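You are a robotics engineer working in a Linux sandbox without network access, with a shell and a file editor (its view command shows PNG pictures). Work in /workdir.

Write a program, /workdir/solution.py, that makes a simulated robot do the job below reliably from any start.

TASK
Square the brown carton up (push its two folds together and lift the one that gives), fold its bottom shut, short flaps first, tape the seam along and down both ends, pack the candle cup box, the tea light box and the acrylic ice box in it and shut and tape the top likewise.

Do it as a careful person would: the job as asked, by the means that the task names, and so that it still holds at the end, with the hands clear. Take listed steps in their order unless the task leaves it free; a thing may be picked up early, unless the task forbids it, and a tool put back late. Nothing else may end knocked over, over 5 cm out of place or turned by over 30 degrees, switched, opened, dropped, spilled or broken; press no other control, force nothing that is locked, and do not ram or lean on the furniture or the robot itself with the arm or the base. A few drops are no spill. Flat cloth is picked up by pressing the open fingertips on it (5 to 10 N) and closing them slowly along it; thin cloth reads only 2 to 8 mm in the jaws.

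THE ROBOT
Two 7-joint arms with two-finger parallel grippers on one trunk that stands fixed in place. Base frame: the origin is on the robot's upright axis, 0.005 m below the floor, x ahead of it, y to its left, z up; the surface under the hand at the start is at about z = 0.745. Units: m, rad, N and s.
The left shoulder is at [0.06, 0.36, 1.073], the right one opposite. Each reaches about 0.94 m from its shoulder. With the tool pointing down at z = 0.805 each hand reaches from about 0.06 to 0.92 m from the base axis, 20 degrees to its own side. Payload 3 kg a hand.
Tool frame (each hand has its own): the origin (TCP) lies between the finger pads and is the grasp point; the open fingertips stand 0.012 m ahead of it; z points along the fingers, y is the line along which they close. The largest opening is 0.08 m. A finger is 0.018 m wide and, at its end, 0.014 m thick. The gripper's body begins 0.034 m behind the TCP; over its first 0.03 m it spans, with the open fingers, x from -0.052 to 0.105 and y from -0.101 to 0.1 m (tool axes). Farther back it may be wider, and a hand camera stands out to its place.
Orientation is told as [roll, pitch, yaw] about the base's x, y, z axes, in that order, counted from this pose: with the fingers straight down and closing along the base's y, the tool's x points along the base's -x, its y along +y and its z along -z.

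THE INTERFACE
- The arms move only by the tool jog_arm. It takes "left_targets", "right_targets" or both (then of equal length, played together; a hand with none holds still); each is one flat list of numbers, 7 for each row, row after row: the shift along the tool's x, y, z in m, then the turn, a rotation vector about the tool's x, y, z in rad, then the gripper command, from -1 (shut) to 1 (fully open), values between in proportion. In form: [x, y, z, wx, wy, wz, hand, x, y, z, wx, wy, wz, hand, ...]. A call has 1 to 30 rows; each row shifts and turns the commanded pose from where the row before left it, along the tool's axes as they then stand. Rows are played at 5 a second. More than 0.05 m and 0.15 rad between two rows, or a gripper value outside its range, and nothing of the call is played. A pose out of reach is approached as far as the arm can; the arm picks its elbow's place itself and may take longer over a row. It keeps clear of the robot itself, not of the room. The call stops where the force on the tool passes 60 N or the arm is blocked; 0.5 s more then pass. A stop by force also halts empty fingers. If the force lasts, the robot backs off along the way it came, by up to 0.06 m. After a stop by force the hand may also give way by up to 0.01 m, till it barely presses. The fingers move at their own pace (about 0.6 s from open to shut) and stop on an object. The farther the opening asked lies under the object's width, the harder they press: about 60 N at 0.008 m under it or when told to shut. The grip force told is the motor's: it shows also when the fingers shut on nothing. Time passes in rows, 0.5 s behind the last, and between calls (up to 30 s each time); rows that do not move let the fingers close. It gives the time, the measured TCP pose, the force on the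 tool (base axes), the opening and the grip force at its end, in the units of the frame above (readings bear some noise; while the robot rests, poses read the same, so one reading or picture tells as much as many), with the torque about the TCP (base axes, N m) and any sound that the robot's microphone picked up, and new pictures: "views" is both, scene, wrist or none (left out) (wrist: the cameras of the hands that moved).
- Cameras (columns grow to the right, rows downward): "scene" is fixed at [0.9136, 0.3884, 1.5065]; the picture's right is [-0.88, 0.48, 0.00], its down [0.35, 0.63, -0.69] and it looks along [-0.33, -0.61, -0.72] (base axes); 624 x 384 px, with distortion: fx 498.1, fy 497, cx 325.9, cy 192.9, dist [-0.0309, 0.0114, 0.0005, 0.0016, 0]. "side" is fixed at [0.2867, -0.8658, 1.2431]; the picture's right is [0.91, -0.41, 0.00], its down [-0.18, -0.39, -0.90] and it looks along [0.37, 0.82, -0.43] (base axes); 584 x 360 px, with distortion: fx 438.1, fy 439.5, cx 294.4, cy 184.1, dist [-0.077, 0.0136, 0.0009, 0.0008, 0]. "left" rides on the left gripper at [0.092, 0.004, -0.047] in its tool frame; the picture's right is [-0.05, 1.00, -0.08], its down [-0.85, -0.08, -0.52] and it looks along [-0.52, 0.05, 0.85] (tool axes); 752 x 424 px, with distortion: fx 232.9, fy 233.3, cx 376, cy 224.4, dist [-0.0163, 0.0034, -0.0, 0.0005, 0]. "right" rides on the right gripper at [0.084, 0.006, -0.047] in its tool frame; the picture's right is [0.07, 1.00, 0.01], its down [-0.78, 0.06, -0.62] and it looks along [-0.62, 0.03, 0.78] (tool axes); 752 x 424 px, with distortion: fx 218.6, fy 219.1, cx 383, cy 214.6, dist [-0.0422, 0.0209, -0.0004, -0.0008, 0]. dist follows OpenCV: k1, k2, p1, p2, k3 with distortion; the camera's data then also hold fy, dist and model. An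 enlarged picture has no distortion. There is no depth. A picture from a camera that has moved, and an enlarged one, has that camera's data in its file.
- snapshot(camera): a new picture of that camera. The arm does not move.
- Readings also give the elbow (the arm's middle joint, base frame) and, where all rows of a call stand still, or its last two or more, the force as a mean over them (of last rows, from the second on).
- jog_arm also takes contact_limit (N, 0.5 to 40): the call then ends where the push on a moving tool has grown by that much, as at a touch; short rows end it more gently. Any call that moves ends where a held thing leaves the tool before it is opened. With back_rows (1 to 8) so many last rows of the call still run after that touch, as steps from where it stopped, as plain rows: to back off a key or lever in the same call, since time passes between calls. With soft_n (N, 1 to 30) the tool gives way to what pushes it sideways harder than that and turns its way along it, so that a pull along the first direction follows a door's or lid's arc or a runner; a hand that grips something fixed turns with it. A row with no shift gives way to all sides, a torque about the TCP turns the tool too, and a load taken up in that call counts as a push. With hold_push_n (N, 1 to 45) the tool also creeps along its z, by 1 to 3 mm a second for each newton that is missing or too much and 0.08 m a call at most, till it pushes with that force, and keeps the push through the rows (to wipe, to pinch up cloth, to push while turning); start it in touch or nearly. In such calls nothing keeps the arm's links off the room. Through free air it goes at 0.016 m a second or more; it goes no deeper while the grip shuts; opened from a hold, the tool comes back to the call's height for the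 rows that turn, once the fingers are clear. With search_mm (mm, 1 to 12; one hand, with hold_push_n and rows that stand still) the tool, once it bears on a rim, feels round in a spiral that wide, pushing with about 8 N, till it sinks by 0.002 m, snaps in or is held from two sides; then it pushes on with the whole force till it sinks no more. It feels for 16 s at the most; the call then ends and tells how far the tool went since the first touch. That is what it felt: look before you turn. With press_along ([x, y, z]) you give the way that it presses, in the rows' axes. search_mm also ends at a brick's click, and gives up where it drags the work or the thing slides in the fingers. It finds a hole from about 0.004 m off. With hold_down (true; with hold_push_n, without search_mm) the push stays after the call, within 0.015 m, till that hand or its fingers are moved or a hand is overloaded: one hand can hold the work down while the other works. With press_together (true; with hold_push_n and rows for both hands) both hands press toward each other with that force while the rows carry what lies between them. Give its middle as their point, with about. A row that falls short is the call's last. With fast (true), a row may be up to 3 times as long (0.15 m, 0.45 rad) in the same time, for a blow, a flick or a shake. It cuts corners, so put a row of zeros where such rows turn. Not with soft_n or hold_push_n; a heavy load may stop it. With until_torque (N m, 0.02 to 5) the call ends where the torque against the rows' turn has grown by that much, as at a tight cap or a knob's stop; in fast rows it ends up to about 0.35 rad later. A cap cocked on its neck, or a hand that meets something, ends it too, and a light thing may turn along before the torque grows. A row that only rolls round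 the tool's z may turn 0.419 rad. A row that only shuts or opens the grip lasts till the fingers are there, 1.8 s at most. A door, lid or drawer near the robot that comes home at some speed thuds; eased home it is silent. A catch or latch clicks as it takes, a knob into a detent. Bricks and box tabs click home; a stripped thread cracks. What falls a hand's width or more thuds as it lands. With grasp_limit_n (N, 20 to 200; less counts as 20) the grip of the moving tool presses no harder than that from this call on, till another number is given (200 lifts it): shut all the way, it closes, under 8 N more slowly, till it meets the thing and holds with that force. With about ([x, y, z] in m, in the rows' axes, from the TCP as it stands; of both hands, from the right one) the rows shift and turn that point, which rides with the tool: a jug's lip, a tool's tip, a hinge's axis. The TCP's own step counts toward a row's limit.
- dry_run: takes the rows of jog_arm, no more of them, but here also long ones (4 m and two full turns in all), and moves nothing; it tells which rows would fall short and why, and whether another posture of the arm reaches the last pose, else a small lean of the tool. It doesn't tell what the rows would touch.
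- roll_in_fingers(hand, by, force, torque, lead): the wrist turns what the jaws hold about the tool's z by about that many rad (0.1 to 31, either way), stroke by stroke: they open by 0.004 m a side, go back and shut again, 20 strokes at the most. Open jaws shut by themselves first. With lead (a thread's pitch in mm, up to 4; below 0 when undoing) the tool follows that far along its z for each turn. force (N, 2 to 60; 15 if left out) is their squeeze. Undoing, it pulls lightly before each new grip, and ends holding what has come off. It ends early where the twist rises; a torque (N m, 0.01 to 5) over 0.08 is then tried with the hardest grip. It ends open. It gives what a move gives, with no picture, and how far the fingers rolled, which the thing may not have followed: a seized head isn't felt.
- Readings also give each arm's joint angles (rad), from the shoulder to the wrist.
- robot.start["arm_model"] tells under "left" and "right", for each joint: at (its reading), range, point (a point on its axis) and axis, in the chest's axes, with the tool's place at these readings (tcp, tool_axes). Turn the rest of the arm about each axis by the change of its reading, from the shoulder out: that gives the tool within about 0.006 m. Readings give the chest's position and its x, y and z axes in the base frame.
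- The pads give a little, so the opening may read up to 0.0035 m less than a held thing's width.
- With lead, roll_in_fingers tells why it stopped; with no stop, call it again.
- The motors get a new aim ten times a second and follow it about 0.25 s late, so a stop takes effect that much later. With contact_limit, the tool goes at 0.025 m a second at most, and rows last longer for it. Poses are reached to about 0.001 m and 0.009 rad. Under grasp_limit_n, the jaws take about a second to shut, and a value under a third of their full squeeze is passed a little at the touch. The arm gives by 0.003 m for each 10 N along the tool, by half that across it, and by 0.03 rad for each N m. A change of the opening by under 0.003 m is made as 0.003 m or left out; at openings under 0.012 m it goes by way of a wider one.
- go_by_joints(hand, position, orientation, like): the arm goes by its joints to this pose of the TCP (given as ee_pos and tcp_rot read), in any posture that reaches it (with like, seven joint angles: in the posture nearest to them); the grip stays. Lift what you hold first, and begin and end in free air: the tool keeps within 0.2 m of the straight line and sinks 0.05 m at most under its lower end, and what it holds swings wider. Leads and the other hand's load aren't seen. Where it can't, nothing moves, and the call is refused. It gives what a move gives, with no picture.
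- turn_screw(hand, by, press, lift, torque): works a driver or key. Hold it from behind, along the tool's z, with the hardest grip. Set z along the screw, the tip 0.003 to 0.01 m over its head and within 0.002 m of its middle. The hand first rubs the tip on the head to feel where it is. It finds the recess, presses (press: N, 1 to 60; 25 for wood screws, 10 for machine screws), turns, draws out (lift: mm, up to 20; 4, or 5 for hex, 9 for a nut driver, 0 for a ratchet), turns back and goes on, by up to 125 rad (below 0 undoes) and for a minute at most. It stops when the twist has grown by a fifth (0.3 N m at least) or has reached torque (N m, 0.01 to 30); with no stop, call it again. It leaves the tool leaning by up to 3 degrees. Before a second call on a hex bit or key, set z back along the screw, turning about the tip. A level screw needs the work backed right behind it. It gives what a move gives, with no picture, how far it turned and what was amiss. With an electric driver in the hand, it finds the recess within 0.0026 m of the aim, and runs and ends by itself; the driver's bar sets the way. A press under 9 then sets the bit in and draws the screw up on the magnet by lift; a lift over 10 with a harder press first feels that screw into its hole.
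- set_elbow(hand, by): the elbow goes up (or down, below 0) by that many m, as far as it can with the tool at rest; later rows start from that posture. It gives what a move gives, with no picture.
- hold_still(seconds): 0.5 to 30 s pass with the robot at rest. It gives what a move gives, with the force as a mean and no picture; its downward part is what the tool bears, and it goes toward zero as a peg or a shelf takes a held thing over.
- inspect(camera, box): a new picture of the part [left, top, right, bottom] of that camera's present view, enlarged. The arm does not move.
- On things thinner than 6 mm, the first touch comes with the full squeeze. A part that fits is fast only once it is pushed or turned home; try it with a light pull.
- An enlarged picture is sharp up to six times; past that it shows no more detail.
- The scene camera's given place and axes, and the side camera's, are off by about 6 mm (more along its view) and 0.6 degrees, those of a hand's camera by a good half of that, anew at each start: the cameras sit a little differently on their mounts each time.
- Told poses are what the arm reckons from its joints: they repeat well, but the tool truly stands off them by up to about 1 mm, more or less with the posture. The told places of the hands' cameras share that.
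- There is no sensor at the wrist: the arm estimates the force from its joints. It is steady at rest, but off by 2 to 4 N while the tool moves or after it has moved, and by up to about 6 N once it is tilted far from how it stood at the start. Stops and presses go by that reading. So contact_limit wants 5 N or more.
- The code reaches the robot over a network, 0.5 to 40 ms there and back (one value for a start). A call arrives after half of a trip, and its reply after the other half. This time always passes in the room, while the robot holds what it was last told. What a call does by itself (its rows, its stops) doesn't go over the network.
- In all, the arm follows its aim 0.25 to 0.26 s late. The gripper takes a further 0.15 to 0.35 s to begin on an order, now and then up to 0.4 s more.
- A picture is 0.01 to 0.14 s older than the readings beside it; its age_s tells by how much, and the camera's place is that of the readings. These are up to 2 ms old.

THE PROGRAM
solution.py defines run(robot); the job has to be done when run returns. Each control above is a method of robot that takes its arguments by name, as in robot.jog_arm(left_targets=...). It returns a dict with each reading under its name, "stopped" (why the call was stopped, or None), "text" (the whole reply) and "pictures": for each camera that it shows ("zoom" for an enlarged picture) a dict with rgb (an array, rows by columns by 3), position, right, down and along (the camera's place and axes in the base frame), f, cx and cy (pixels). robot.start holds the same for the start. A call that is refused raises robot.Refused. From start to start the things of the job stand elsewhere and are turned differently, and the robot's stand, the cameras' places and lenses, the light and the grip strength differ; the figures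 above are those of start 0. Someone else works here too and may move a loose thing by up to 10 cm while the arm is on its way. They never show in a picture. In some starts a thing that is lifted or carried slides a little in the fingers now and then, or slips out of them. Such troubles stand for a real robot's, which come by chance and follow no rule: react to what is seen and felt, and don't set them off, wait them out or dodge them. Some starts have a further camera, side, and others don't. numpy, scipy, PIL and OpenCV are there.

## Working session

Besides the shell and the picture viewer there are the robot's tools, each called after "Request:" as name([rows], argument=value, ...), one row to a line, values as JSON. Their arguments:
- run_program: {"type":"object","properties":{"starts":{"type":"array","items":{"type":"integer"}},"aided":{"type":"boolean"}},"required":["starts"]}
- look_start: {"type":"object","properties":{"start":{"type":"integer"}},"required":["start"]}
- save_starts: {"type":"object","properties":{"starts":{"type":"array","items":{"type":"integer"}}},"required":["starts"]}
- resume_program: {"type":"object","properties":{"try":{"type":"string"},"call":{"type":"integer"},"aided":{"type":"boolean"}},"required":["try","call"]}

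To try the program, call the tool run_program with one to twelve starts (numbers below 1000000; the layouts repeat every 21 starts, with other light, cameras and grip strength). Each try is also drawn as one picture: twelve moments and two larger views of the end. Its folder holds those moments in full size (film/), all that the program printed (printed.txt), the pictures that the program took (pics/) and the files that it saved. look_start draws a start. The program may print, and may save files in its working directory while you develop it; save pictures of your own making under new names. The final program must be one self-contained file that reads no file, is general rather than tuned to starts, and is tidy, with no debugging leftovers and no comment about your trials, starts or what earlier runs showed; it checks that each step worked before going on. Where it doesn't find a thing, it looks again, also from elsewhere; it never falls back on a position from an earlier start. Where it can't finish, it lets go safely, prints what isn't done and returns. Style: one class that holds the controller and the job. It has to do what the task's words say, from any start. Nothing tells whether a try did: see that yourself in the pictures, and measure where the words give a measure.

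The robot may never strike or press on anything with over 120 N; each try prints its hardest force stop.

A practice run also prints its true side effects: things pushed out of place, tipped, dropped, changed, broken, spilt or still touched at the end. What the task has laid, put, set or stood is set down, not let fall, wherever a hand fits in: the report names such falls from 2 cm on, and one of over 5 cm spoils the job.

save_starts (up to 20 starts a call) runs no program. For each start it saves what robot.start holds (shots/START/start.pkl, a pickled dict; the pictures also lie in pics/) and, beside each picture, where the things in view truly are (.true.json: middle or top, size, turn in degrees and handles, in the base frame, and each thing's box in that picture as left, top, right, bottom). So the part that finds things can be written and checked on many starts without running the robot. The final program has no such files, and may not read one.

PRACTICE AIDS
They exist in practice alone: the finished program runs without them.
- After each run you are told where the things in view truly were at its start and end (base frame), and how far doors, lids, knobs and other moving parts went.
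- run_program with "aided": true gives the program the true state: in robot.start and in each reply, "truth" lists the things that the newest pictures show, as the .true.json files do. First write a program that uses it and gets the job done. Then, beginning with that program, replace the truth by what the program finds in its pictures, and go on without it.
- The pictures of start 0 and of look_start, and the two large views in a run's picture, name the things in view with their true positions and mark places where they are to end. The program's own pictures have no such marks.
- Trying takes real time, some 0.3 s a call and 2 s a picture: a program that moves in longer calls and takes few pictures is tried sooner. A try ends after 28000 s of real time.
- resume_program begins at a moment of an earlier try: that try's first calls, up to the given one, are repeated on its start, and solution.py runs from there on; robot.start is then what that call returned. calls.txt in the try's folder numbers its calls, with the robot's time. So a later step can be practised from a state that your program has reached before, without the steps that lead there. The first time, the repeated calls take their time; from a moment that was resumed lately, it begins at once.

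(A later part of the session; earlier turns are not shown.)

```bash
cd /workdir && cat src/c_look.py src/f_open.py src/g_flaps.py src/h_tape.py src/j_job.py
```

```text
    # ------------------------------------------------------------------ looking

    def look(self, hands=HANDS):
        self.settle(hands, views="wrist")
        return [view_of(self.reading["pictures"][hand], self.mounts[hand]) for hand in hands]

    def look_round(self, offset):
        views = []
        for x, y, z, inward, tilt in SURVEY:
            self.move({hand: (offset + [x, y * SIDE[hand], z], lean(-heading(-inward * SIDE[hand]), tilt), OPEN)
                       for hand in HANDS})
            views += self.look()
        self.home(*HANDS)
        return views

    def spot(self, views, item, within, yaws, height=0.0):
        """A thing as the views bear it out best, and the share of its edges that show. A box may lie on either face,
        on the table or on the flat carton; a carton that is not yet squared may stand at any angle."""
        trials = laid(item, self.table) if item.name in BOXES else [changed(item)]
        if item.name in BOXES and not height and self.carton.lying:
            trials += laid(item, self.table + 3 * BOARD)
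        if item.name == "carton" and item.angle != FLAT and not self.squared:
            trials += [changed(item, angle=float(angle)) for angle in range(3, 60 if item.lying else 115, 13)]
        found = [(locate(views, trial, within, yaws, height=height), trial) for trial in trials]
        return max(found, key=lambda entry: entry[0] + 0.04 * (entry is found[0]))[::-1]

    def make_out(self, views):
        """Finds the things of the job anywhere ahead. Returns the names of those that do not show."""
        middle, self.table = np.array([0.65, -0.05, 0.0]), TABLE
        found = [self.spot(views, thing(name, middle), 0.55, np.arange(0, 180, 6), 0.012) for name in BOXES]
        self.table = np.median([box.middle[2] - box.size[2] / 2 for box, _ in found])
        flat = thing("carton", middle + UP * (self.table + BOARD), lying=True, angle=FLAT, folds=np.zeros(4), lower_fold=0)
        found += [self.spot(views, item, 0.6, np.arange(-180, 180, 3))
                  for item in (thing("tape gun", middle + UP * (self.table + 0.029)), flat)]
        *self.boxes, self.gun, self.carton = map(first, found)
        return [item.name for item, support in found if support < 0.27]

    def survey(self):
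        """Finds the things, the table's height and edges, and how the hands' cameras truly sit."""
        for offset in (Y * -0.06, X * 0.03 - Y * 0.15):
            views = self.look_round(offset)
            missing = self.make_out(views)
            if not missing:
                break
        require(not missing, "not to be seen: " + ", ".join(missing))
        things = [*self.boxes, self.gun, self.carton]
        rise = self.touch_table(things) - self.table
        self.table += rise
        for item in things:
            item.middle[2] = self.table + item.size[2] / 2 if item.name in BOXES else item.middle[2] + rise
        errors = [(mount, "error", step) for mount in self.mounts.values() for step in np.diag([0.003] * 3 + [0.006] * 3)]
        fit(views, things, errors + [knob for item in things for knob in knobs_of(item)])
        self.leaflet = thing("leaflet", [0.8, -0.05, self.table])
        if locate(views, self.leaflet, 0.5, np.arange(-180, 20, 2), tries=10) < 0.45:
            self.leaflet = None
        self.table_edges = table_edges(views, self.table, np.array([item.middle for item in [*things, self.leaflet] if item]))
        if self.leaflet:
            self.table_edges.append(short_of_wall(self.leaflet, self.table_edges))
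        self.gun_home = changed(self.gun)

    def touch_table(self, things):
        """Feels for the table's height at a bare spot among the things."""
        blocks = blocks_of(things)
        spots = np.random.default_rng(0).dirichlet([0.5] * len(things), 300) @ [item.middle for item in things]
        spots[:, 2] = self.table + 0.012
        ways = [(hand, spot, lean(heading(yaw), 0)) for spot in spots for hand in HANDS for yaw in (135, 180, 225)]
        hand, spot, axes = max(ways, key=lambda way: min(clearance(arm_points(*way, SHUT)[:12], blocks), 0.04,
                                                         0.97 - strain(*way)) - 0.03 * way[1][0])
        self.travel({hand: (spot + UP * 0.025, axes, jaws(0.014))})
        require(not self.move({hand: (spot - UP * 0.02,)}, speed=0.012, contact_limit=6), "the table is not where it seems")
        height = self.pose(hand)[0][2] - 0.0123
        self.home(hand)
        return height

    def vantage(self, hand, target, swing):
        """A pose from which a hand's camera has a clear view of a place."""
        out = heading(bearing(shoulder(hand) - target) - swing * SIDE[hand])
        for away in (0.2, 0.14, 0.08, 0.02):
            pose = np.r_[(target + out * away)[:2], self.table + 0.33], lean(out, 150 * away - 15), OPEN
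            if pose[0][0] > 0.3 and strain(hand, *pose[:2]) < 0.97:
                break
        return pose

    def find(self, item):
        """Looks where a thing is now, from a second place if need be. Returns the views that show it."""
        hands = sorted(HANDS, key=lambda hand: np.linalg.norm(shoulder(hand) - item.middle))
        if item is not self.carton or item.lying:
            hands.pop()
            self.make_way(*hands)
        for swing, within in ((15, 0.14), (45, 0.25)):
            self.travel({hand: self.vantage(hand, item.middle, swing) for hand in hands})
            views = self.look(hands)
            seen, support = self.spot(views, item, within, item.yaw + np.arange(-90, 90, 3))
            self.log("found", seen, support)
            if support > (0.35 if item is self.carton else 0.5) - 0.08 * near(seen, item, 0.03, 10):
                vars(item).update(vars(seen))
                return views
        raise RuntimeError("the %s is not to be seen" % item.name)

    def approach(self, item, goals):
        """Travels to poses close by a thing, and makes sure that it has not been moved meanwhile."""
        self.travel(goals)
        views, there, elsewhere = self.look(list(goals)), changed(item), changed(item)
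        support = fit(views, [there], knobs_of(there))
        gain = locate(views, elsewhere, 0.12, item.yaw + np.arange(-30, 31, 3)) - support
        seen = elsewhere if gain > 0.12 else there
        self.log("approach", item, there, elsewhere, gain, support)
        require(near(seen, item, 0.008 if support > 0.33 else 0.02, 6), "the %s has been moved" % item.name)

    def find_carton(self):
        """Looks at the standing carton, and at how far each of its upper flaps is folded."""
        views = self.find(self.carton)
        for index in (1, 3, 0, 2):
            self.carton.folds[index] = seen_fold(views, self.carton, index)
        fit(views, [self.carton], knobs_of(self.carton))
        self.log("carton", views)

    # ------------------------------------------------------------------ squaring the carton up

    def lay_out(self):
        """Draws the flat carton toward its place till both hands have room to open it."""
        carton, blocks = self.carton, blocks_of(self.others(self.carton))
        self.find(carton)
        for wanted in (0.03, 0.02, 0.012, 0.008, 0.004, 0):
            spare = [room(*way, blocks) for stage in OPENING for way in opening(carton, *stage).items()]
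            spare.append(most_room(raising(changed(carton, angle=35), 0.02), 0, blocks))
            if min(spare) > wanted or near(carton, self.work.flat, 0.012, 5):
                return
            self.slide(carton, self.work.flat)
        raise RuntimeError("the carton does not slide")

    def open_up(self):
        """Pushes the carton's two folds together and lifts the one that gives."""
        self.lay_out()
        stages = [opening(self.carton, *stage) for stage in OPENING]
        self.approach(self.carton, {hand: raised(pose, 0.06) for hand, pose in stages[0].items()})
        self.move({hand: raised(pose, 0.012) for hand, pose in stages[0].items()}, speed=0.08)
        self.settle()
        self.aim = {hand: self.pose(hand) for hand in HANDS}
        self.move(*stages[:2], speed=0.03)
        self.move(*stages[2:3], speed=0.015)
        self.log("pressed")
        self.move(*stages[3:4], speed=0.015)
        self.log("6")
        self.move(*stages[4:], speed=0.04, spin=0.25)
        self.log("opened")
        self.wait(SETTING)
        self.move(*stages[:5:-1], *(opening(self.carton, angle, -0.004, 12, 25) for angle in (35, 25)), speed=0.04, spin=0.25)
        self.move({hand: (position + axes[:, 0] * 0.02 + UP * 0.04,) for hand, (position, axes) in self.aim.items()}, speed=0.1)
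        self.carton.angle = 35.0
        self.find(self.carton)
        require(self.carton.angle > 15, "the carton stays flat")

    def stand_up(self):
        """Lifts the half open carton by a bottom flap, and stands it on its top flaps."""
        carton = self.carton
        (hand, pose), (_, before) = min(zip(raising(carton), raising(carton, 0.04)),
                                        key=lambda ways: max(strain(hand, *pose[:2]) for hand, pose in ways))
        self.make_way(hand)
        self.approach(carton, {hand: raised(back_from(pose, 0.08), 0.05)})
        self.follow({hand: [raised(before, -0.02), raised(pose, -0.02), raised(pose, 0.005)]}, speed=0.1)
        self.shut_on_flaps([hand], lift=0.18)
        goal = self.standing(self.work.place, carton.yaw + wrap(self.work.yaws[False] - carton.yaw, 180), False)
        goal.angle, out = carton.angle, heading(goal.yaw + 90)
        position, camera = hinge_of(goal, out) + UP * 0.054, turn(UP, goal.yaw - carton.yaw) @ pose[1][:, 0]
        self.move({hand: (position + UP * 0.06, frame(-slant(out, 10), camera))}, speed=0.12)
        self.log("hanging")
        self.move({hand: (position, frame(-slant(out, 5), camera))}, speed=0.04)
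        vars(carton).update(vars(goal))
        self.let_go([hand])
        self.find_carton()

    def shear(self):
        """Works the carton past square by its short flaps, so that it springs back to square."""
        carton = self.carton
        goal = self.standing(self.work.place, carton.yaw + wrap(self.work.yaws[False] - carton.yaw, 180), False)
        beyond = 135 if carton.angle < 90 else 70
        self.pinch(held_flaps(carton, False), 5 - np.mean(carton.folds[::2]), 10)
        self.move(bending(held_flaps(carton, False), 25, 0.03), speed=0.1)
        for start, end, seconds in ((carton.angle, beyond, SETTING), (beyond, 90, 0.5)):
            states = [changed(goal, angle=angle) for angle in np.linspace(start, end, 12)]
            self.move(*(bending(held_flaps(state, False), 25, 0.03) for state in states), speed=0.1, spin=0.45)
            self.wait(seconds)
        self.move(bending(held_flaps(goal, False), 12, 0.001), speed=0.05)
        vars(carton).update(vars(goal))
        self.let_go(HANDS)
        self.find_carton()
        require(abs(carton.angle - 90) < 3, "the carton does not stay square")
        self.squared = True

    # ------------------------------------------------------------------ flaps

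    def shut_on_flaps(self, hands, lift=0.0):
        self.settle(hands, SHUT)
        self.shift(hands, UP * lift)
        require(all(0.0012 < self.gap(hand) < 0.006 for hand in hands), "a flap is not in the fingers")

    def pinch(self, flaps, splay, tilt):
        """Takes hold of flaps that are splayed so far, and brings them to the hands' tilt."""
        poses = {hand: (*on_flap(*flap, splay, tilt), jaws(0.026 + 0.001 * abs(tilt - splay))) for hand, flap in flaps.items()}
        self.approach(self.carton, {hand: back_from(pose, 0.07) for hand, pose in poses.items()})
        self.move(poses, speed=0.08)
        self.move({hand: (*on_flap(*flap, tilt), jaws(0.02)) for hand, flap in flaps.items()}, speed=0.05)
        self.shut_on_flaps(flaps)

    def let_go(self, hands, opening=0.04):
        self.settle(hands, jaws(opening))
        self.withdraw(hands, 0.06)

    def splay(self, long):
        """Bends two opposite flaps outward till they stay there."""
        flaps = held_flaps(self.carton, long)
        self.pinch(flaps, 0, 35 if long else 22)
        stages = (45, 0), (60, 0.01), (75, 0.03), (90, 0.05), (107, 0.08), (90, 0.06), (70, 0.03), (55, 0.01), (55, 0.001)
        self.move(*(bending(flaps, *stage) for stage in stages), speed=0.1, spin=0.5)
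        self.carton.folds[int(long)::2] = -52
        self.let_go(HANDS)
        self.find_carton()
        require(max(self.carton.folds[int(long)::2]) < -25, "the flaps do not stay out")

    def swivel(self, long):
        """Turns the carton by its near flap till its long or its short walls face the hands."""
        carton = self.carton
        by = wrap(self.work.yaws[long] - carton.yaw + 60, 180) - 60
        goal = changed(carton, middle=self.work.place + UP * carton.middle[2], yaw=carton.yaw + by)
        flaps, splay = swivelling(carton, goal.middle, by), -carton.folds[flap_index(carton, near_flap(carton))]
        tilt = np.clip(splay, 0, 20)
        self.make_way("left")
        self.pinch({"left": flaps[0]}, splay, tilt)
        self.move(*(bending({"left": flap}, tilt, 0.001) for flap in flaps), speed=0.08, spin=0.5)
        vars(carton).update(vars(goal))
        self.let_go(["left"])
        self.find_carton()
        require(near(carton, goal, 0.02, 6), "the carton does not follow")

    def push_in(self, outs, deepest):
        """Pushes flaps in, and holds them till their creases have set."""
        self.move(pushing(self.carton, outs, -62), speed=0.1)
        self.move(*(pushing(self.carton, outs, fold) for fold in np.linspace(-55, deepest, 20)), speed=0.045)
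        self.log("pushed")
        self.wait(SETTING)
        self.move(*(pushing(self.carton, outs, fold) for fold in (90, 75, 60, 45)), speed=0.04)
        self.withdraw(outs, 0.06)

    def fold_short_flaps(self, deepest):
        """Folds both at once, so that each hand holds the carton against the other."""
        carton, outs = self.carton, sides(self.carton, False)
        self.approach(carton, pushing(carton, outs, -62, 0.05))
        self.push_in(outs, deepest)
        carton.folds[::2] = deepest / 2
        self.find_carton()
        require(min(carton.folds[::2]) > 35, "a short flap stands up again")

    def fold_last_flap(self):
        """One hand holds the carton down by its folded long flap while the other one pushes the second in."""
        carton, outs = self.carton, sides(self.carton, True)
        pusher, holder = sorted(HANDS, key=lambda hand: carton.folds[flap_index(carton, outs[hand])])
        down, flap = pressing(carton, outs[holder], outs[holder]), {pusher: outs[pusher]}
        self.approach(carton, {holder: raised(down[0], 0.03), **pushing(carton, flap, -62, 0.05)})
        self.follow({holder: down}, speed=0.05)
        self.push_in(flap, 100)
        self.follow({holder: down[::-1]}, speed=0.04)
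        carton.folds[1::2] = 50
        self.find_carton()
        require(min(carton.folds[1::2]) > 30, "a long flap stands up again")

    def trap_short_flaps(self):
        """The right hand holds the short flaps shut while the left one rolls the far long flap over them. Then the
        right one presses that flap home, so that it keeps them down."""
        carton, out = self.carton, far_side(self.carton)
        index = flap_index(carton, out)
        rest = min(carton.folds[index], 45)
        before = trapping(carton, rest, 0.07)
        self.approach(carton, {**before, "left": (*back_from(before["left"], 0.07), jaws(0.036))})
        self.move(before, speed=0.08)
        self.shut_on_flaps(["left"])
        self.move(*(trapping(carton, fold, -0.003) for fold in np.linspace(rest, 40, 10)), trapping(carton, 45, 0.02),
                  trapping(carton, 58, 0.06), speed=0.06, spin=0.5)
        down = pressing(carton, out, -out)
        self.follow({"right": [raised(down[1], 0.025), down[1]]}, speed=0.06)
        self.let_go(["left"], 0.014)
        self.log("handed over")
        self.follow({"right": down[2:]}, speed=0.04)
        self.wait(SETTING)
        self.follow({"right": down[::-1]}, speed=0.04)
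        carton.folds[::2], carton.folds[index] = 85, 50
        self.find_carton()
        require(carton.folds[index] > 30, "the long flap does not stay over the short ones")

    def turn_over(self):
        """Clasps the carton between the fingertips of both hands and turns it onto its shut bottom."""
        carton = changed(self.carton)
        self.approach(self.carton, {hand: (carton.middle + slant(out, 35) * 0.22, lean(out, 25), OPEN)
                                    for hand, out in sides(carton, True).items()})
        self.move(clasping(carton, 0.06, 0, -0.04), clasping(carton, 0, 0, -0.03))
        self.settle()
        self.aim = {hand: self.pose(hand) for hand in HANDS}
        free = self.force("left") - self.force("right")
        self.move(clasping(carton, 0, 0, SQUEEZE), speed=0.04)
        self.move(clasping(carton, 0.06, 0, SQUEEZE), speed=0.07)
        self.log("clasped", (self.force("left") - self.force("right") - free) @ sides(carton, True)["left"])
        require((self.force("left") - self.force("right") - free) @ sides(carton, True)["left"] > 5, "the carton is not clasped")
        self.move(*(clasping(carton, 0.06, turned, SQUEEZE) for turned in range(6, 181, 6)),
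                  clasping(carton, -0.035, 180, SQUEEZE), speed=0.07)
        self.move(clasping(carton, -0.05, 180, SQUEEZE), speed=0.025, contact_limit=8)
        self.log("turned")
        vars(self.carton).update(vars(self.standing(carton.middle, carton.yaw, True)))
        self.move(clasping(carton, -0.047, 180, -0.03), speed=0.06)
        self.move(clasping(carton, 0.17, 180, -0.06))
        self.find_carton()

    def pack(self, name):
        """Sets a box crosswise into the carton."""
        box, (offset, height, roll, *pitches) = next(box for box in self.boxes if box.name == name), PACKING[name]
        self.clear_away(box, np.zeros((0, 3)), pitches)
        along = heading(wrap(self.carton.yaw - 90, 180) + 90)
        middle = np.r_[(self.carton.middle + along * offset)[:2], self.table + height]
        goals = [changed(box, middle=middle, yaw=bearing(along) + by, frame=turn(np.cross(along, UP), roll)) for by in (90, -90)]
        self.set_down(self.take(box, goals, pitches), over=0.095 if roll else 0.06)
        self.find_carton()

    # ------------------------------------------------------------------ tape

    def hold_down(self, along, axes, opening, depth):
        """Presses the left fingertips on the long flaps, so that they lie shut."""
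        pose = touching(self.carton.middle + seam(self.carton) * along + UP * TO_SHUT_FACE, UP, axes), axes, jaws(opening)
        if self.holding_down:
            self.travel({"left": raised(pose, 0.07)})
        else:
            self.approach(self.carton, {"left": raised(pose, 0.07)})
        self.move({"left": raised(pose, 0.005)}, speed=0.05)
        self.move({"left": raised(pose, -depth)}, speed=0.02)
        self.holding_down = True
        self.log("holding")

    def roll(self, *places, speed=0.04):
        """Brings the gun's roller through places: along the seam, over the carton's middle, and the gun's slope."""
        way = []
        for place in places:
            count = int(abs(place[2] - self.roller[2]) / 5) + 1
            way += [self.holding(rolling(self.carton, *step)) for step in np.linspace(self.roller, place, count + 1)[1:]]
            self.roller = np.array(place)
        self.follow({"right": way + way[-1:] * 2}, speed=speed, spin=0.45)
        self.log("roll")

    def roller_place(self):
        position, axes = self.pose("right")
        offset = position + axes @ (self.load.offset + self.load.axes @ ROLLER) - self.carton.middle
        return np.array([offset @ seam(self.carton), offset[2]])

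    def give(self, normal, slope):
        """How far the roller yields to 1 N from a surface whose normal is given in the section."""
        lever = np.cross(rolling(self.carton, 0, 0, slope).frame @ ROLLER, seam(self.carton) * normal[0] + UP * normal[1])
        return 0.00015 + 0.03 * lever @ lever

    def feel(self, place, normal):
        """Presses the roller on a surface expected at `place`. Returns by how much that stands out farther."""
        direction = seam(self.carton) * normal[0] + UP * normal[1]
        step = np.r_[normal, 0] * self.give(normal, place[2]) * ROLLING_FORCE
        free = self.force("right") @ direction
        for attempt in range(1, 7):
            self.roll(place - step * attempt, speed=0.02)
            if self.force("right") @ direction - free > 0.6 * ROLLING_FORCE:
                return (self.roller_place() - place[:2]) @ normal
        raise RuntimeError("the roller does not meet the carton")

    def tape_far_end(self):
        self.roll((0.118, 0.007, 10))
        far = 0.1085 + self.feel((0.1085, 0.007, 10), (1, 0))
        pressed = far - ROLLING_FORCE * self.give((1, 0), 10)
        self.roll((pressed, 0.048, 10))
        self.roll((pressed, 0.066, 10), (far - 0.018, 0.069, 10))
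        return far

    def tape_seam(self, far):
        """Rolls along the seam, while the left hand changes from its near end to its far one."""
        left = sides(self.carton, True)["left"]
        top = 0.0638 + self.feel((far - 0.02, 0.0638, 10), (0, 1))
        places = [(along, top - 1.2 * ROLLING_FORCE * self.give((0, 1), slope), slope)
                  for along, slope in ((0.06, 10), (-0.005, 10), (-0.025, -5), (-0.045, -18), (-0.065, -32), (-0.085, -45))]
        self.roll(*places[:2])
        self.shift(["left"], UP * 0.06, speed=0.1)
        self.move({"left": (self.aim["left"][0] + left * 0.2 + UP * 0.03, lean(left, 15), jaws(0.028))})
        self.roll(*places[2:])
        self.hold_down(0.06, lean(left, 15), 0.028, 0.005)

    def tape_near_end(self):
        """Rolls down the near wall and tips the gun till its blade cuts the tape."""
        self.roll((-0.097, 0.061, -52), (-0.117, 0.064, -62), (-0.117, 0.041, -65), speed=0.025)
        pressed = -0.1085 - self.feel((-0.1085, 0.041, -65), (-1, 0)) + ROLLING_FORCE * self.give((-1, 0), -65)
        self.roll((pressed, 0.005, -65))
        for slope in range(-54, -11, 6):
            self.roll((pressed, 0.005, slope))
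            if "snap" in self.reading["text"]:
                break
        self.roll((-0.13, 0.01, slope))

    def tape(self):
        """Lays one strip up the far end, along the seam and down the near end."""
        carton = self.carton
        self.make_way("left")
        self.hold_down(-0.07, lean(-seam(carton), 20), 0.074, 0.007)
        self.travel({"right": self.vantage("right", carton.middle, 60)})
        carton.folds[:] = 90
        self.log("held", fit(self.look(), [carton], knobs_of(carton)[:5]))
        self.find(self.gun)
        self.take(self.gun, [self.gun])
        self.home("right")
        self.look_at_load()
        self.roller = 0.14, 0.007, 10
        aside = np.array([0.6, -0.3, self.table + 0.36]), self.holding(rolling(carton, 0, 0, -70))[1]
        self.follow({"right": [aside, self.holding(rolling(carton, 0.14, 0.12, 10)), self.holding(rolling(carton, *self.roller))]})
        self.settle(["right"])
        self.aim["right"] = self.pose("right")
        self.tape_seam(self.tape_far_end())
        self.tape_near_end()
        self.holding_down = False
        self.shift(["left"], UP * 0.08, speed=0.1)
        self.home("left")
        self.roll((-0.13, 0.15, -10), speed=0.15)
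        self.move({"right": aside})
        self.home("right")
        self.set_down(changed(self.gun))
        self.find_carton()
        require(min(carton.folds[1::2]) > 66, "the tape does not hold the flaps")

    # ------------------------------------------------------------------ the job

    def recover(self):
        """Lets go, sets down what is held and brings the hands clear."""
        self.aim, self.holding_down = {hand: self.pose(hand) for hand in HANDS}, False
        load = self.load
        if load and not self.has_load():
            load.item.middle, self.load = np.r_[self.aim[load.hand][0][:2], load.item.middle[2]], None
        free = [hand for hand in HANDS if not self.load or hand != load.hand]
        self.settle(free, OPEN)
        with suppress(RuntimeError):
            self.withdraw(free, 0.03)
        self.home(*free)
        if self.load:
            self.home(load.hand)
            self.set_down(changed(load.item))
            self.home(load.hand)

    def insist(self, step, *arguments):
        """Takes a step; where that fails, lets go, looks again and takes it anew."""
        for tries_left in (2, 1, 0):
            try:
                return step(*arguments)
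            except (RuntimeError, self.robot.Refused) as trouble:
                print("Trouble:", trouble)
                self.log("trouble")
                self.recover()
                if not tries_left:
                    raise
                if self.work:
                    self.find(self.carton) if self.carton.lying else self.find_carton()

    def parts(self):
        long_flaps = [(self.trap_short_flaps,), (self.swivel, True), (self.fold_last_flap,)]
        return [
            ("finding the things and making room", [(self.survey,), (self.make_room_to_open,)]),
            ("squaring the carton up", [(self.open_up,), (self.fetch_gun,), (self.stand_up,), (self.shear,)]),
            ("folding the bottom shut", [(self.fold_short_flaps, 130), *long_flaps]),
            ("taping the bottom", [(self.make_room_to_tape,), (self.tape,)]),
            ("turning the carton over", [(self.turn_over,), (self.splay, True), (self.swivel, False), (self.splay, False)]),
            *(("packing the " + name, [(self.pack, name)]) for name in PACKING),
            ("folding the top shut", [(self.fold_short_flaps, 105), *long_flaps]),
            ("taping the top", [(self.tape,)]),
            ("putting the tape gun back", [(self.put_gun_back,), (self.home, *HANDS)]),
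        ]

    def run(self):
        parts = self.parts()
        try:
            while parts:
                for step in parts[0][1]:
                    self.insist(*step)
                parts.pop(0)
            print("The carton is packed, shut and taped.")
        except (RuntimeError, self.robot.Refused) as trouble:
            print("Stopped (%s). Not done: %s, and all that follows it." % (trouble, parts[0][0]))
```

```bash
cd /workdir && cat src/x_aid.py dev/retry.py dev/mk.sh dev/sum.sh dev/lg.sh dev/p1.py
```

```text
import pickle, os, sys, traceback, zlib, base64
np.set_printoptions(precision=4, suppress=True, linewidth=200)


class Counter:
    def __init__(s, robot, base):
        s.robot, s.n, s.start, s.Refused, s.truth = robot, base, robot.start, robot.Refused, {}
        s.take(robot.start)
    def take(s, o):
        t = o.get('truth') or []
        t = {x['name']: x for x in (t.get('things', []) if isinstance(t, dict) else t)}
        if o.get('pictures') or 'last' not in s.__dict__: s.last = t; s.truth.update(t)
        return o
    def __getattr__(s, k):
        def call(**kw):
            o = s.take(getattr(s.robot, k)(**kw))
            s.n += 1
            if k == 'jog_arm':
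                odd = [l[:160] for l in o['text'].split('\n') if not l.startswith(('time', 'left_', 'right_', 'chest', 'left joints allow', 'right joints allow', 'stops so far'))]
                odd = [l[:28] if 'as much as was asked' in l else l for l in odd if 'icture' not in l]
                if odd: say('  [%d]' % s.n, odd, *[np.round(o[h + '_joint angles'], 1) for h in HANDS if 'reach' in o['text'] and h + ' hand out' in o['text']])
            return o
        return call


def panel_centres(th, fl):
    w = np.array([np.cos(th), 0, np.sin(th)]); S, T, N = np.eye(3); m = np.array([np.sin(th), 0, -np.cos(th)])
    o = N * 0.00175; W = {'front': (o, N, 0.0503), 'back': (o + w * WIDTH, -N, 0.0503), 'left': (o - S * LENGTH / 2 + w * WIDTH / 2, m, 0.046), 'right': (o + S * LENGTH / 2 + w * WIDTH / 2, -m, 0.046)}
    out = {}
    for k, (c, i, h) in W.items():
        out['brown carton' if k == 'front' else 'brown carton %s wall' % k] = c - i * 0.00175
        for e, sg in (('top', 1), ('bottom', -1)):
            n = 'brown carton %s %s flap' % (k, e); a = np.radians(fl.get(n, 0))
            out[n] = c + T * sg * (h + 0.0342 * np.cos(a)) + i * (0.0342 * np.sin(a) - 0.00175)
    return out


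class Aided(CartonJob):
    snaps = True
    def true_state(s, cams=('scene', 'side')):
        r = s.robot
        if cams: r.truth = {k: v for k, v in r.truth.items() if 'carton' not in k}
        for c in cams:
            try: r.snapshot(camera=c)
            except r.Refused: pass
        t = r.truth if cams else r.last; fl = {k: v['now'] for k, v in t.items() if 'flap' in k}
        th = [t[k]['now'] for k in ('brown carton left wall', 'brown carton right wall') if k in t] + [180 - t[k]['now'] for k in ('brown carton back wall',) if k in t]
        th = np.radians((th + [88.88])[0]); M = panel_centres(th, fl); K = [k for k in M if k in t]
        if len(K) < 3: return None
        A = np.array([M[k] for k in K]); B = np.array([t[k]['centre'] for k in K])
        R = Rotation.align_vectors(B - B.mean(0), A - A.mean(0))[0].as_matrix(); o = B.mean(0) - R @ A.mean(0)
        mid = o + R @ (np.array([np.cos(th), 0, np.sin(th)]) * WIDTH / 2 + [0, 0, 0.00175])
        return SimpleNamespace(middle=mid, R=R, origin=o + R[:, 2] * 0.00175, angle=np.degrees(th), flaps=fl, yaw=bearing(R[:, 0]))
    def told(s, c):
        return '' if c is None else 'th %.1f %s mid %s yaw %.1f T %s' % (c.angle, ' '.join('%s%s=%.0f' % (k.split()[2][0], k.split()[3][0], v) for k, v in sorted(c.flaps.items(), key=lambda a: a[0].split()[3] + a[0]) if abs(v) > 2), np.round(c.middle, 3), c.yaw, np.round(c.R[:, 1], 2))
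    def off(s, i):
        if i.name == 'carton':
            c = s.true_state(())
            if c is None: return 'at %s %.1f ang %.1f' % (np.round(i.middle, 3), i.yaw, i.angle)
            return 'off %s yaw %.1f ang %.1f' % (np.round((i.middle - (c.origin if i.lying else c.middle)) * 1000), wrap(i.yaw - c.yaw, 180), i.angle)
        t = s.robot.last.get('red tape gun' if i.name == 'tape gun' else i.name)
        if not t: return 'at %s %.1f' % (np.round(i.middle, 3), i.yaw)
        m = np.array(t['centre']) - (i.name == 'tape gun') * (heading(t['yaw']) * 0.037 + heading(t['yaw'] + 90) * 0.0168)
        return 'off %s yaw %.1f' % (np.round((i.middle - m) * 1000), wrap(bearing(axes_of(i)[:, 0]) - t['yaw'], 180))
    def log(s, tag, *a):
        if tag == 'approach': txt = '%s %s | there %s | gain %.2f support %.2f' % (a[0].name, s.off(a[0]), s.off(a[1]), a[3], a[4])
        elif tag == 'found': txt = '%s %s support %.2f' % (a[0].name, s.off(a[0]), a[1])
        elif tag == 'load': txt = '%s %s pitch %.1f shift %s support %.2f gap %.4f %.0f N' % (a[0].name, s.off(a[0]), a[0].pitch, np.round(1000 * (s.pose(s.load.hand)[1].T @ (a[0].middle - s.pose(s.load.hand)[0]) - s.load.offset), 1), a[1], s.gap(s.load.hand), s.reading[s.load.hand + '_finger_force'])
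        elif tag == 'carton': txt = '%s folds %s || %s' % (s.off(s.carton), np.round(s.carton.folds), s.told(s.true_state(())))
        elif tag == 'work': txt = '%s %s %s' % (s.work.place, s.work.yaws, np.round(a, 2))
        elif tag == 'roll': txt = '%s %s R%s L%s' % (np.round(s.roller, 4), s.roller_place(), s.force('right'), s.force('left'))
        else: txt = '%s L%s R%s | %s' % (' '.join(str(np.round(x, 4)) for x in a), s.force('left'), s.force('right'), s.told(s.true_state()) if s.snaps else '')
        say('%d %s: %s' % (s.robot.n, tag, txt))
    def look(s, hands=HANDS):
        views = CartonJob.look(s, hands)
        pics = [{**v.picture, 'hand': h, 'rgb': cv2.imencode('.png', v.picture['rgb'])[1]} for v, h in zip(views, hands)]
        if s.work: pickle.dump(dict(pics=pics, truth=s.robot.last, state=s.state()), open('look_%d.pkl' % s.robot.n, 'wb'))
        return views
    def state(s):
        return {k: v for k, v in s.__dict__.items() if k not in ('robot', 'reading', 'skip', 'until')}
    done, skip, until = 0, 0, 99
    def insist(s, step, *a):
        if s.skip: s.skip -= 1; return
        if s.done >= s.until: raise RuntimeError('until')
        CartonJob.insist(s, step, *a); s.done += 1
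        pickle.dump(s.state(), open('state_%d.pkl' % s.robot.n, 'wb'))
        say('== %d step %d %s t=%.0f' % (s.robot.n, s.done, step.__name__, s.reading['time']))
    def recover(s):
        say('TROUBLE ' + ' < '.join('%s:%d' % (f.name, f.lineno) for f in traceback.extract_tb(sys.exc_info()[2])[:0:-1]), sys.exc_info()[1])
        if not s.robot.retry: raise RuntimeError('no retry')
        CartonJob.recover(s)


def say(*a):
    with open('log.txt', 'a') as f: print(*a, file=f)


def begin(robot, retry=False):
    j = Aided(Counter(robot, BASE)); j.robot.retry = retry; j.snaps = bool(robot.start.get('truth')) or BASE > 0
    if STATE: j.__dict__.update(pickle.loads(zlib.decompress(base64.b64decode(STATE)))); j.skip = j.done
    return j
def zoom(s, cam, P, rad):
    pic = s.robot.snapshot(camera=cam)['pictures'][cam]; d = P - pic['position']; z = d @ pic['along']
    u, v, r = pic['cx'] + pic['f'] * (d @ pic['right']) / z, pic['cy'] + pic['f'] * (d @ pic['down']) / z, rad / z * pic['f']
    H, W = pic['rgb'].shape[:2]
    s.robot.inspect(camera=cam, box=[int(max(0, u - r * W / H)), int(max(0, v - r)), int(min(W, u + r * W / H)), int(min(H, v + r))])
_print = print
def print(*a, **k):
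    if not (a and isinstance(a[0], str) and a[0] == 'Trouble:'): _print(*a, **k)
def guarded(job):
    try: job.run()
    except Exception as e: say('CRASH', traceback.format_exc()); print('CRASH', repr(e))

def run(robot):
    guarded(begin(robot, True))
#!/bin/bash
# usage: mk.sh test.py [run call]
cd /workdir; cat src/[a-w]_*.py src/x_aid.py "$1" > solution.py
if [ -n "$2" ]; then python3 -c "
import sys,zlib,base64,glob
f=glob.glob('runs/$2/**/state_$3.pkl',recursive=True)[0]
print('BASE=$3;STATE=%r'%base64.b64encode(zlib.compress(open(f,'rb').read())))" >> solution.py; else echo "BASE=0;STATE=None" >> solution.py; fi
python3 -m py_compile solution.py
#!/bin/bash
# usage: sum.sh run
for d in /workdir/runs/$1_start*; do echo "# $(basename $d) $(grep '^==' $d/log.txt | tail -1) | $(tail -1 $d/printed.txt | cut -c1-90)"; awk '/^==/{s=$4+1} /trouble:/{n=$1} /^TROUBLE/{print "  step " s " call " n ": " substr($0,9,230)}' $d/log.txt | sed 's/require:[0-9]* < //; s/:[0-9][0-9][0-9]*//g'; done
#!/bin/bash
# usage: lg.sh run_startN from to [width]
awk -v a=$2 -v b=$3 '{n=$1; if(n=="==")n=$2; gsub(/[][]/,"",n)} n+0>=a && n+0<=b' /workdir/runs/$1/log.txt | sed 's/; the commanded pose.*//; s/, approached as far as the arm can//; s/ (1 is at the shoulder)//g; s/  */ /g; s/ T \[.*//' | cut -c1-${4:-220}
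import sys,pickle,time,glob
exec(''.join(open(f).read() for f in sorted(glob.glob('src/[a-w]_*.py'))))
np.set_printoptions(precision=2,suppress=True,linewidth=200)
S=pickle.load(open('data/scenes.pkl','rb'))
class Fake(CartonJob):
    def __init__(s,k):
        s.table,I,s.table_edges=pickle.loads(pickle.dumps(S[k])); s.boxes=I[:3]; s.carton,s.gun,s.leaflet=I[3:]; s.txt=''; [setattr(b,'size',BOXES[b.name]) for b in s.boxes]; s.table_edges.append(short_of_wall(s.leaflet,s.table_edges)); s.moves=[]; s.gone=[]
    def log(s,tag,*a): s.txt+=' %s'%np.array(a)
    def find(s,i): pass
    def slide(s,i,g,t='(slide)'):
        s.txt+=' %s%s%s'%(i.name[:3],t,'(%.2f %.2f %.0f)'%(*g.middle[:2],g.yaw) if 1<len(sys.argv)<7 else ''); s.moves.append((changed(i),g)); i.middle,i.yaw=g.middle,g.yaw
    def take(s,i,gs,*a): s.slide(i,gs[0],'')
    def set_down(s,g): pass
def one(k):
    j=Fake(k); t=time.time(); flat0=changed(j.carton); j.gun_home=changed(j.gun)
    try:
        j.make_room_to_open(); j.lay_out(); j.txt+=' |'; j.carton=changed(j.work.flat,angle=35.); j.fetch_gun(); j.carton=j.standing(j.work.place,j.work.yaws[True],False,50.); j.txt+=' |'; j.make_room_to_tape(); j.txt+='' if j.free_grips(j.gun) else ' NOGUN'; j.carton=j.standing(j.work.place,j.work.yaws[False],True,-55.); j.txt+=' |'; [(j.clear_away(b,np.zeros((0,3)),[12*('ice' not in b.name)]),j.boxes.pop(0),j.gone.append(b)) for b in j.boxes[:]]; j.carton=j.standing(j.work.place,j.work.yaws[True],True,90.); j.txt+=' |'; j.put_gun_back()
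    except RuntimeError as e: j.txt+=' !!%s'%e
    print(k,j.work.place[:2],list(j.work.yaws.values()),j.txt,'%.0fs'%(time.time()-t),flush=True)
    im=np.full((300,370,3),255,np.uint8); px=lambda P:(int((0.7-P[1])/0.004),int((1.3-P[0])/0.004))
    for n,o in j.table_edges: cv2.line(im,px(n*o+np.cross(UP,n)*2),px(n*o-np.cross(UP,n)*2),(255,0,0))
    def dr(i,c):
        for a,b in edges_of(shape(i)[0]): cv2.line(im,px(a),px(b),c)
    dr(flat0,(210,210,210))
    for a,b in j.moves: dr(a,(210,210,210)); cv2.line(im,px(a.middle),px(b.middle),(0,0,255))
    if hasattr(j.work,'flat'): dr(j.work.flat,(0,160,255))
    for i in j.others(flat0)+j.gone+[j.carton]: dr(i,(0,100,0))
    for p in j.work.till_packed[j.work.till_packed[:,2]<j.table+0.07]: cv2.circle(im,px(p),0,(255,0,255))
    cv2.putText(im,str(k),(4,16),0,0.6,(0,0,255),2); return im
if __name__=='__main__':
    from multiprocessing import Pool
    ims=Pool(2).map(one,[int(a) for a in sys.argv[1:]] or range(21),1)
    while len(ims)%6 and len(ims)>6: ims.append(ims[0]*0)
    cv2.imwrite('tmp/a.png',np.vstack([np.hstack(ims[i:i+6]) for i in range(0,len(ims),6)]))
```

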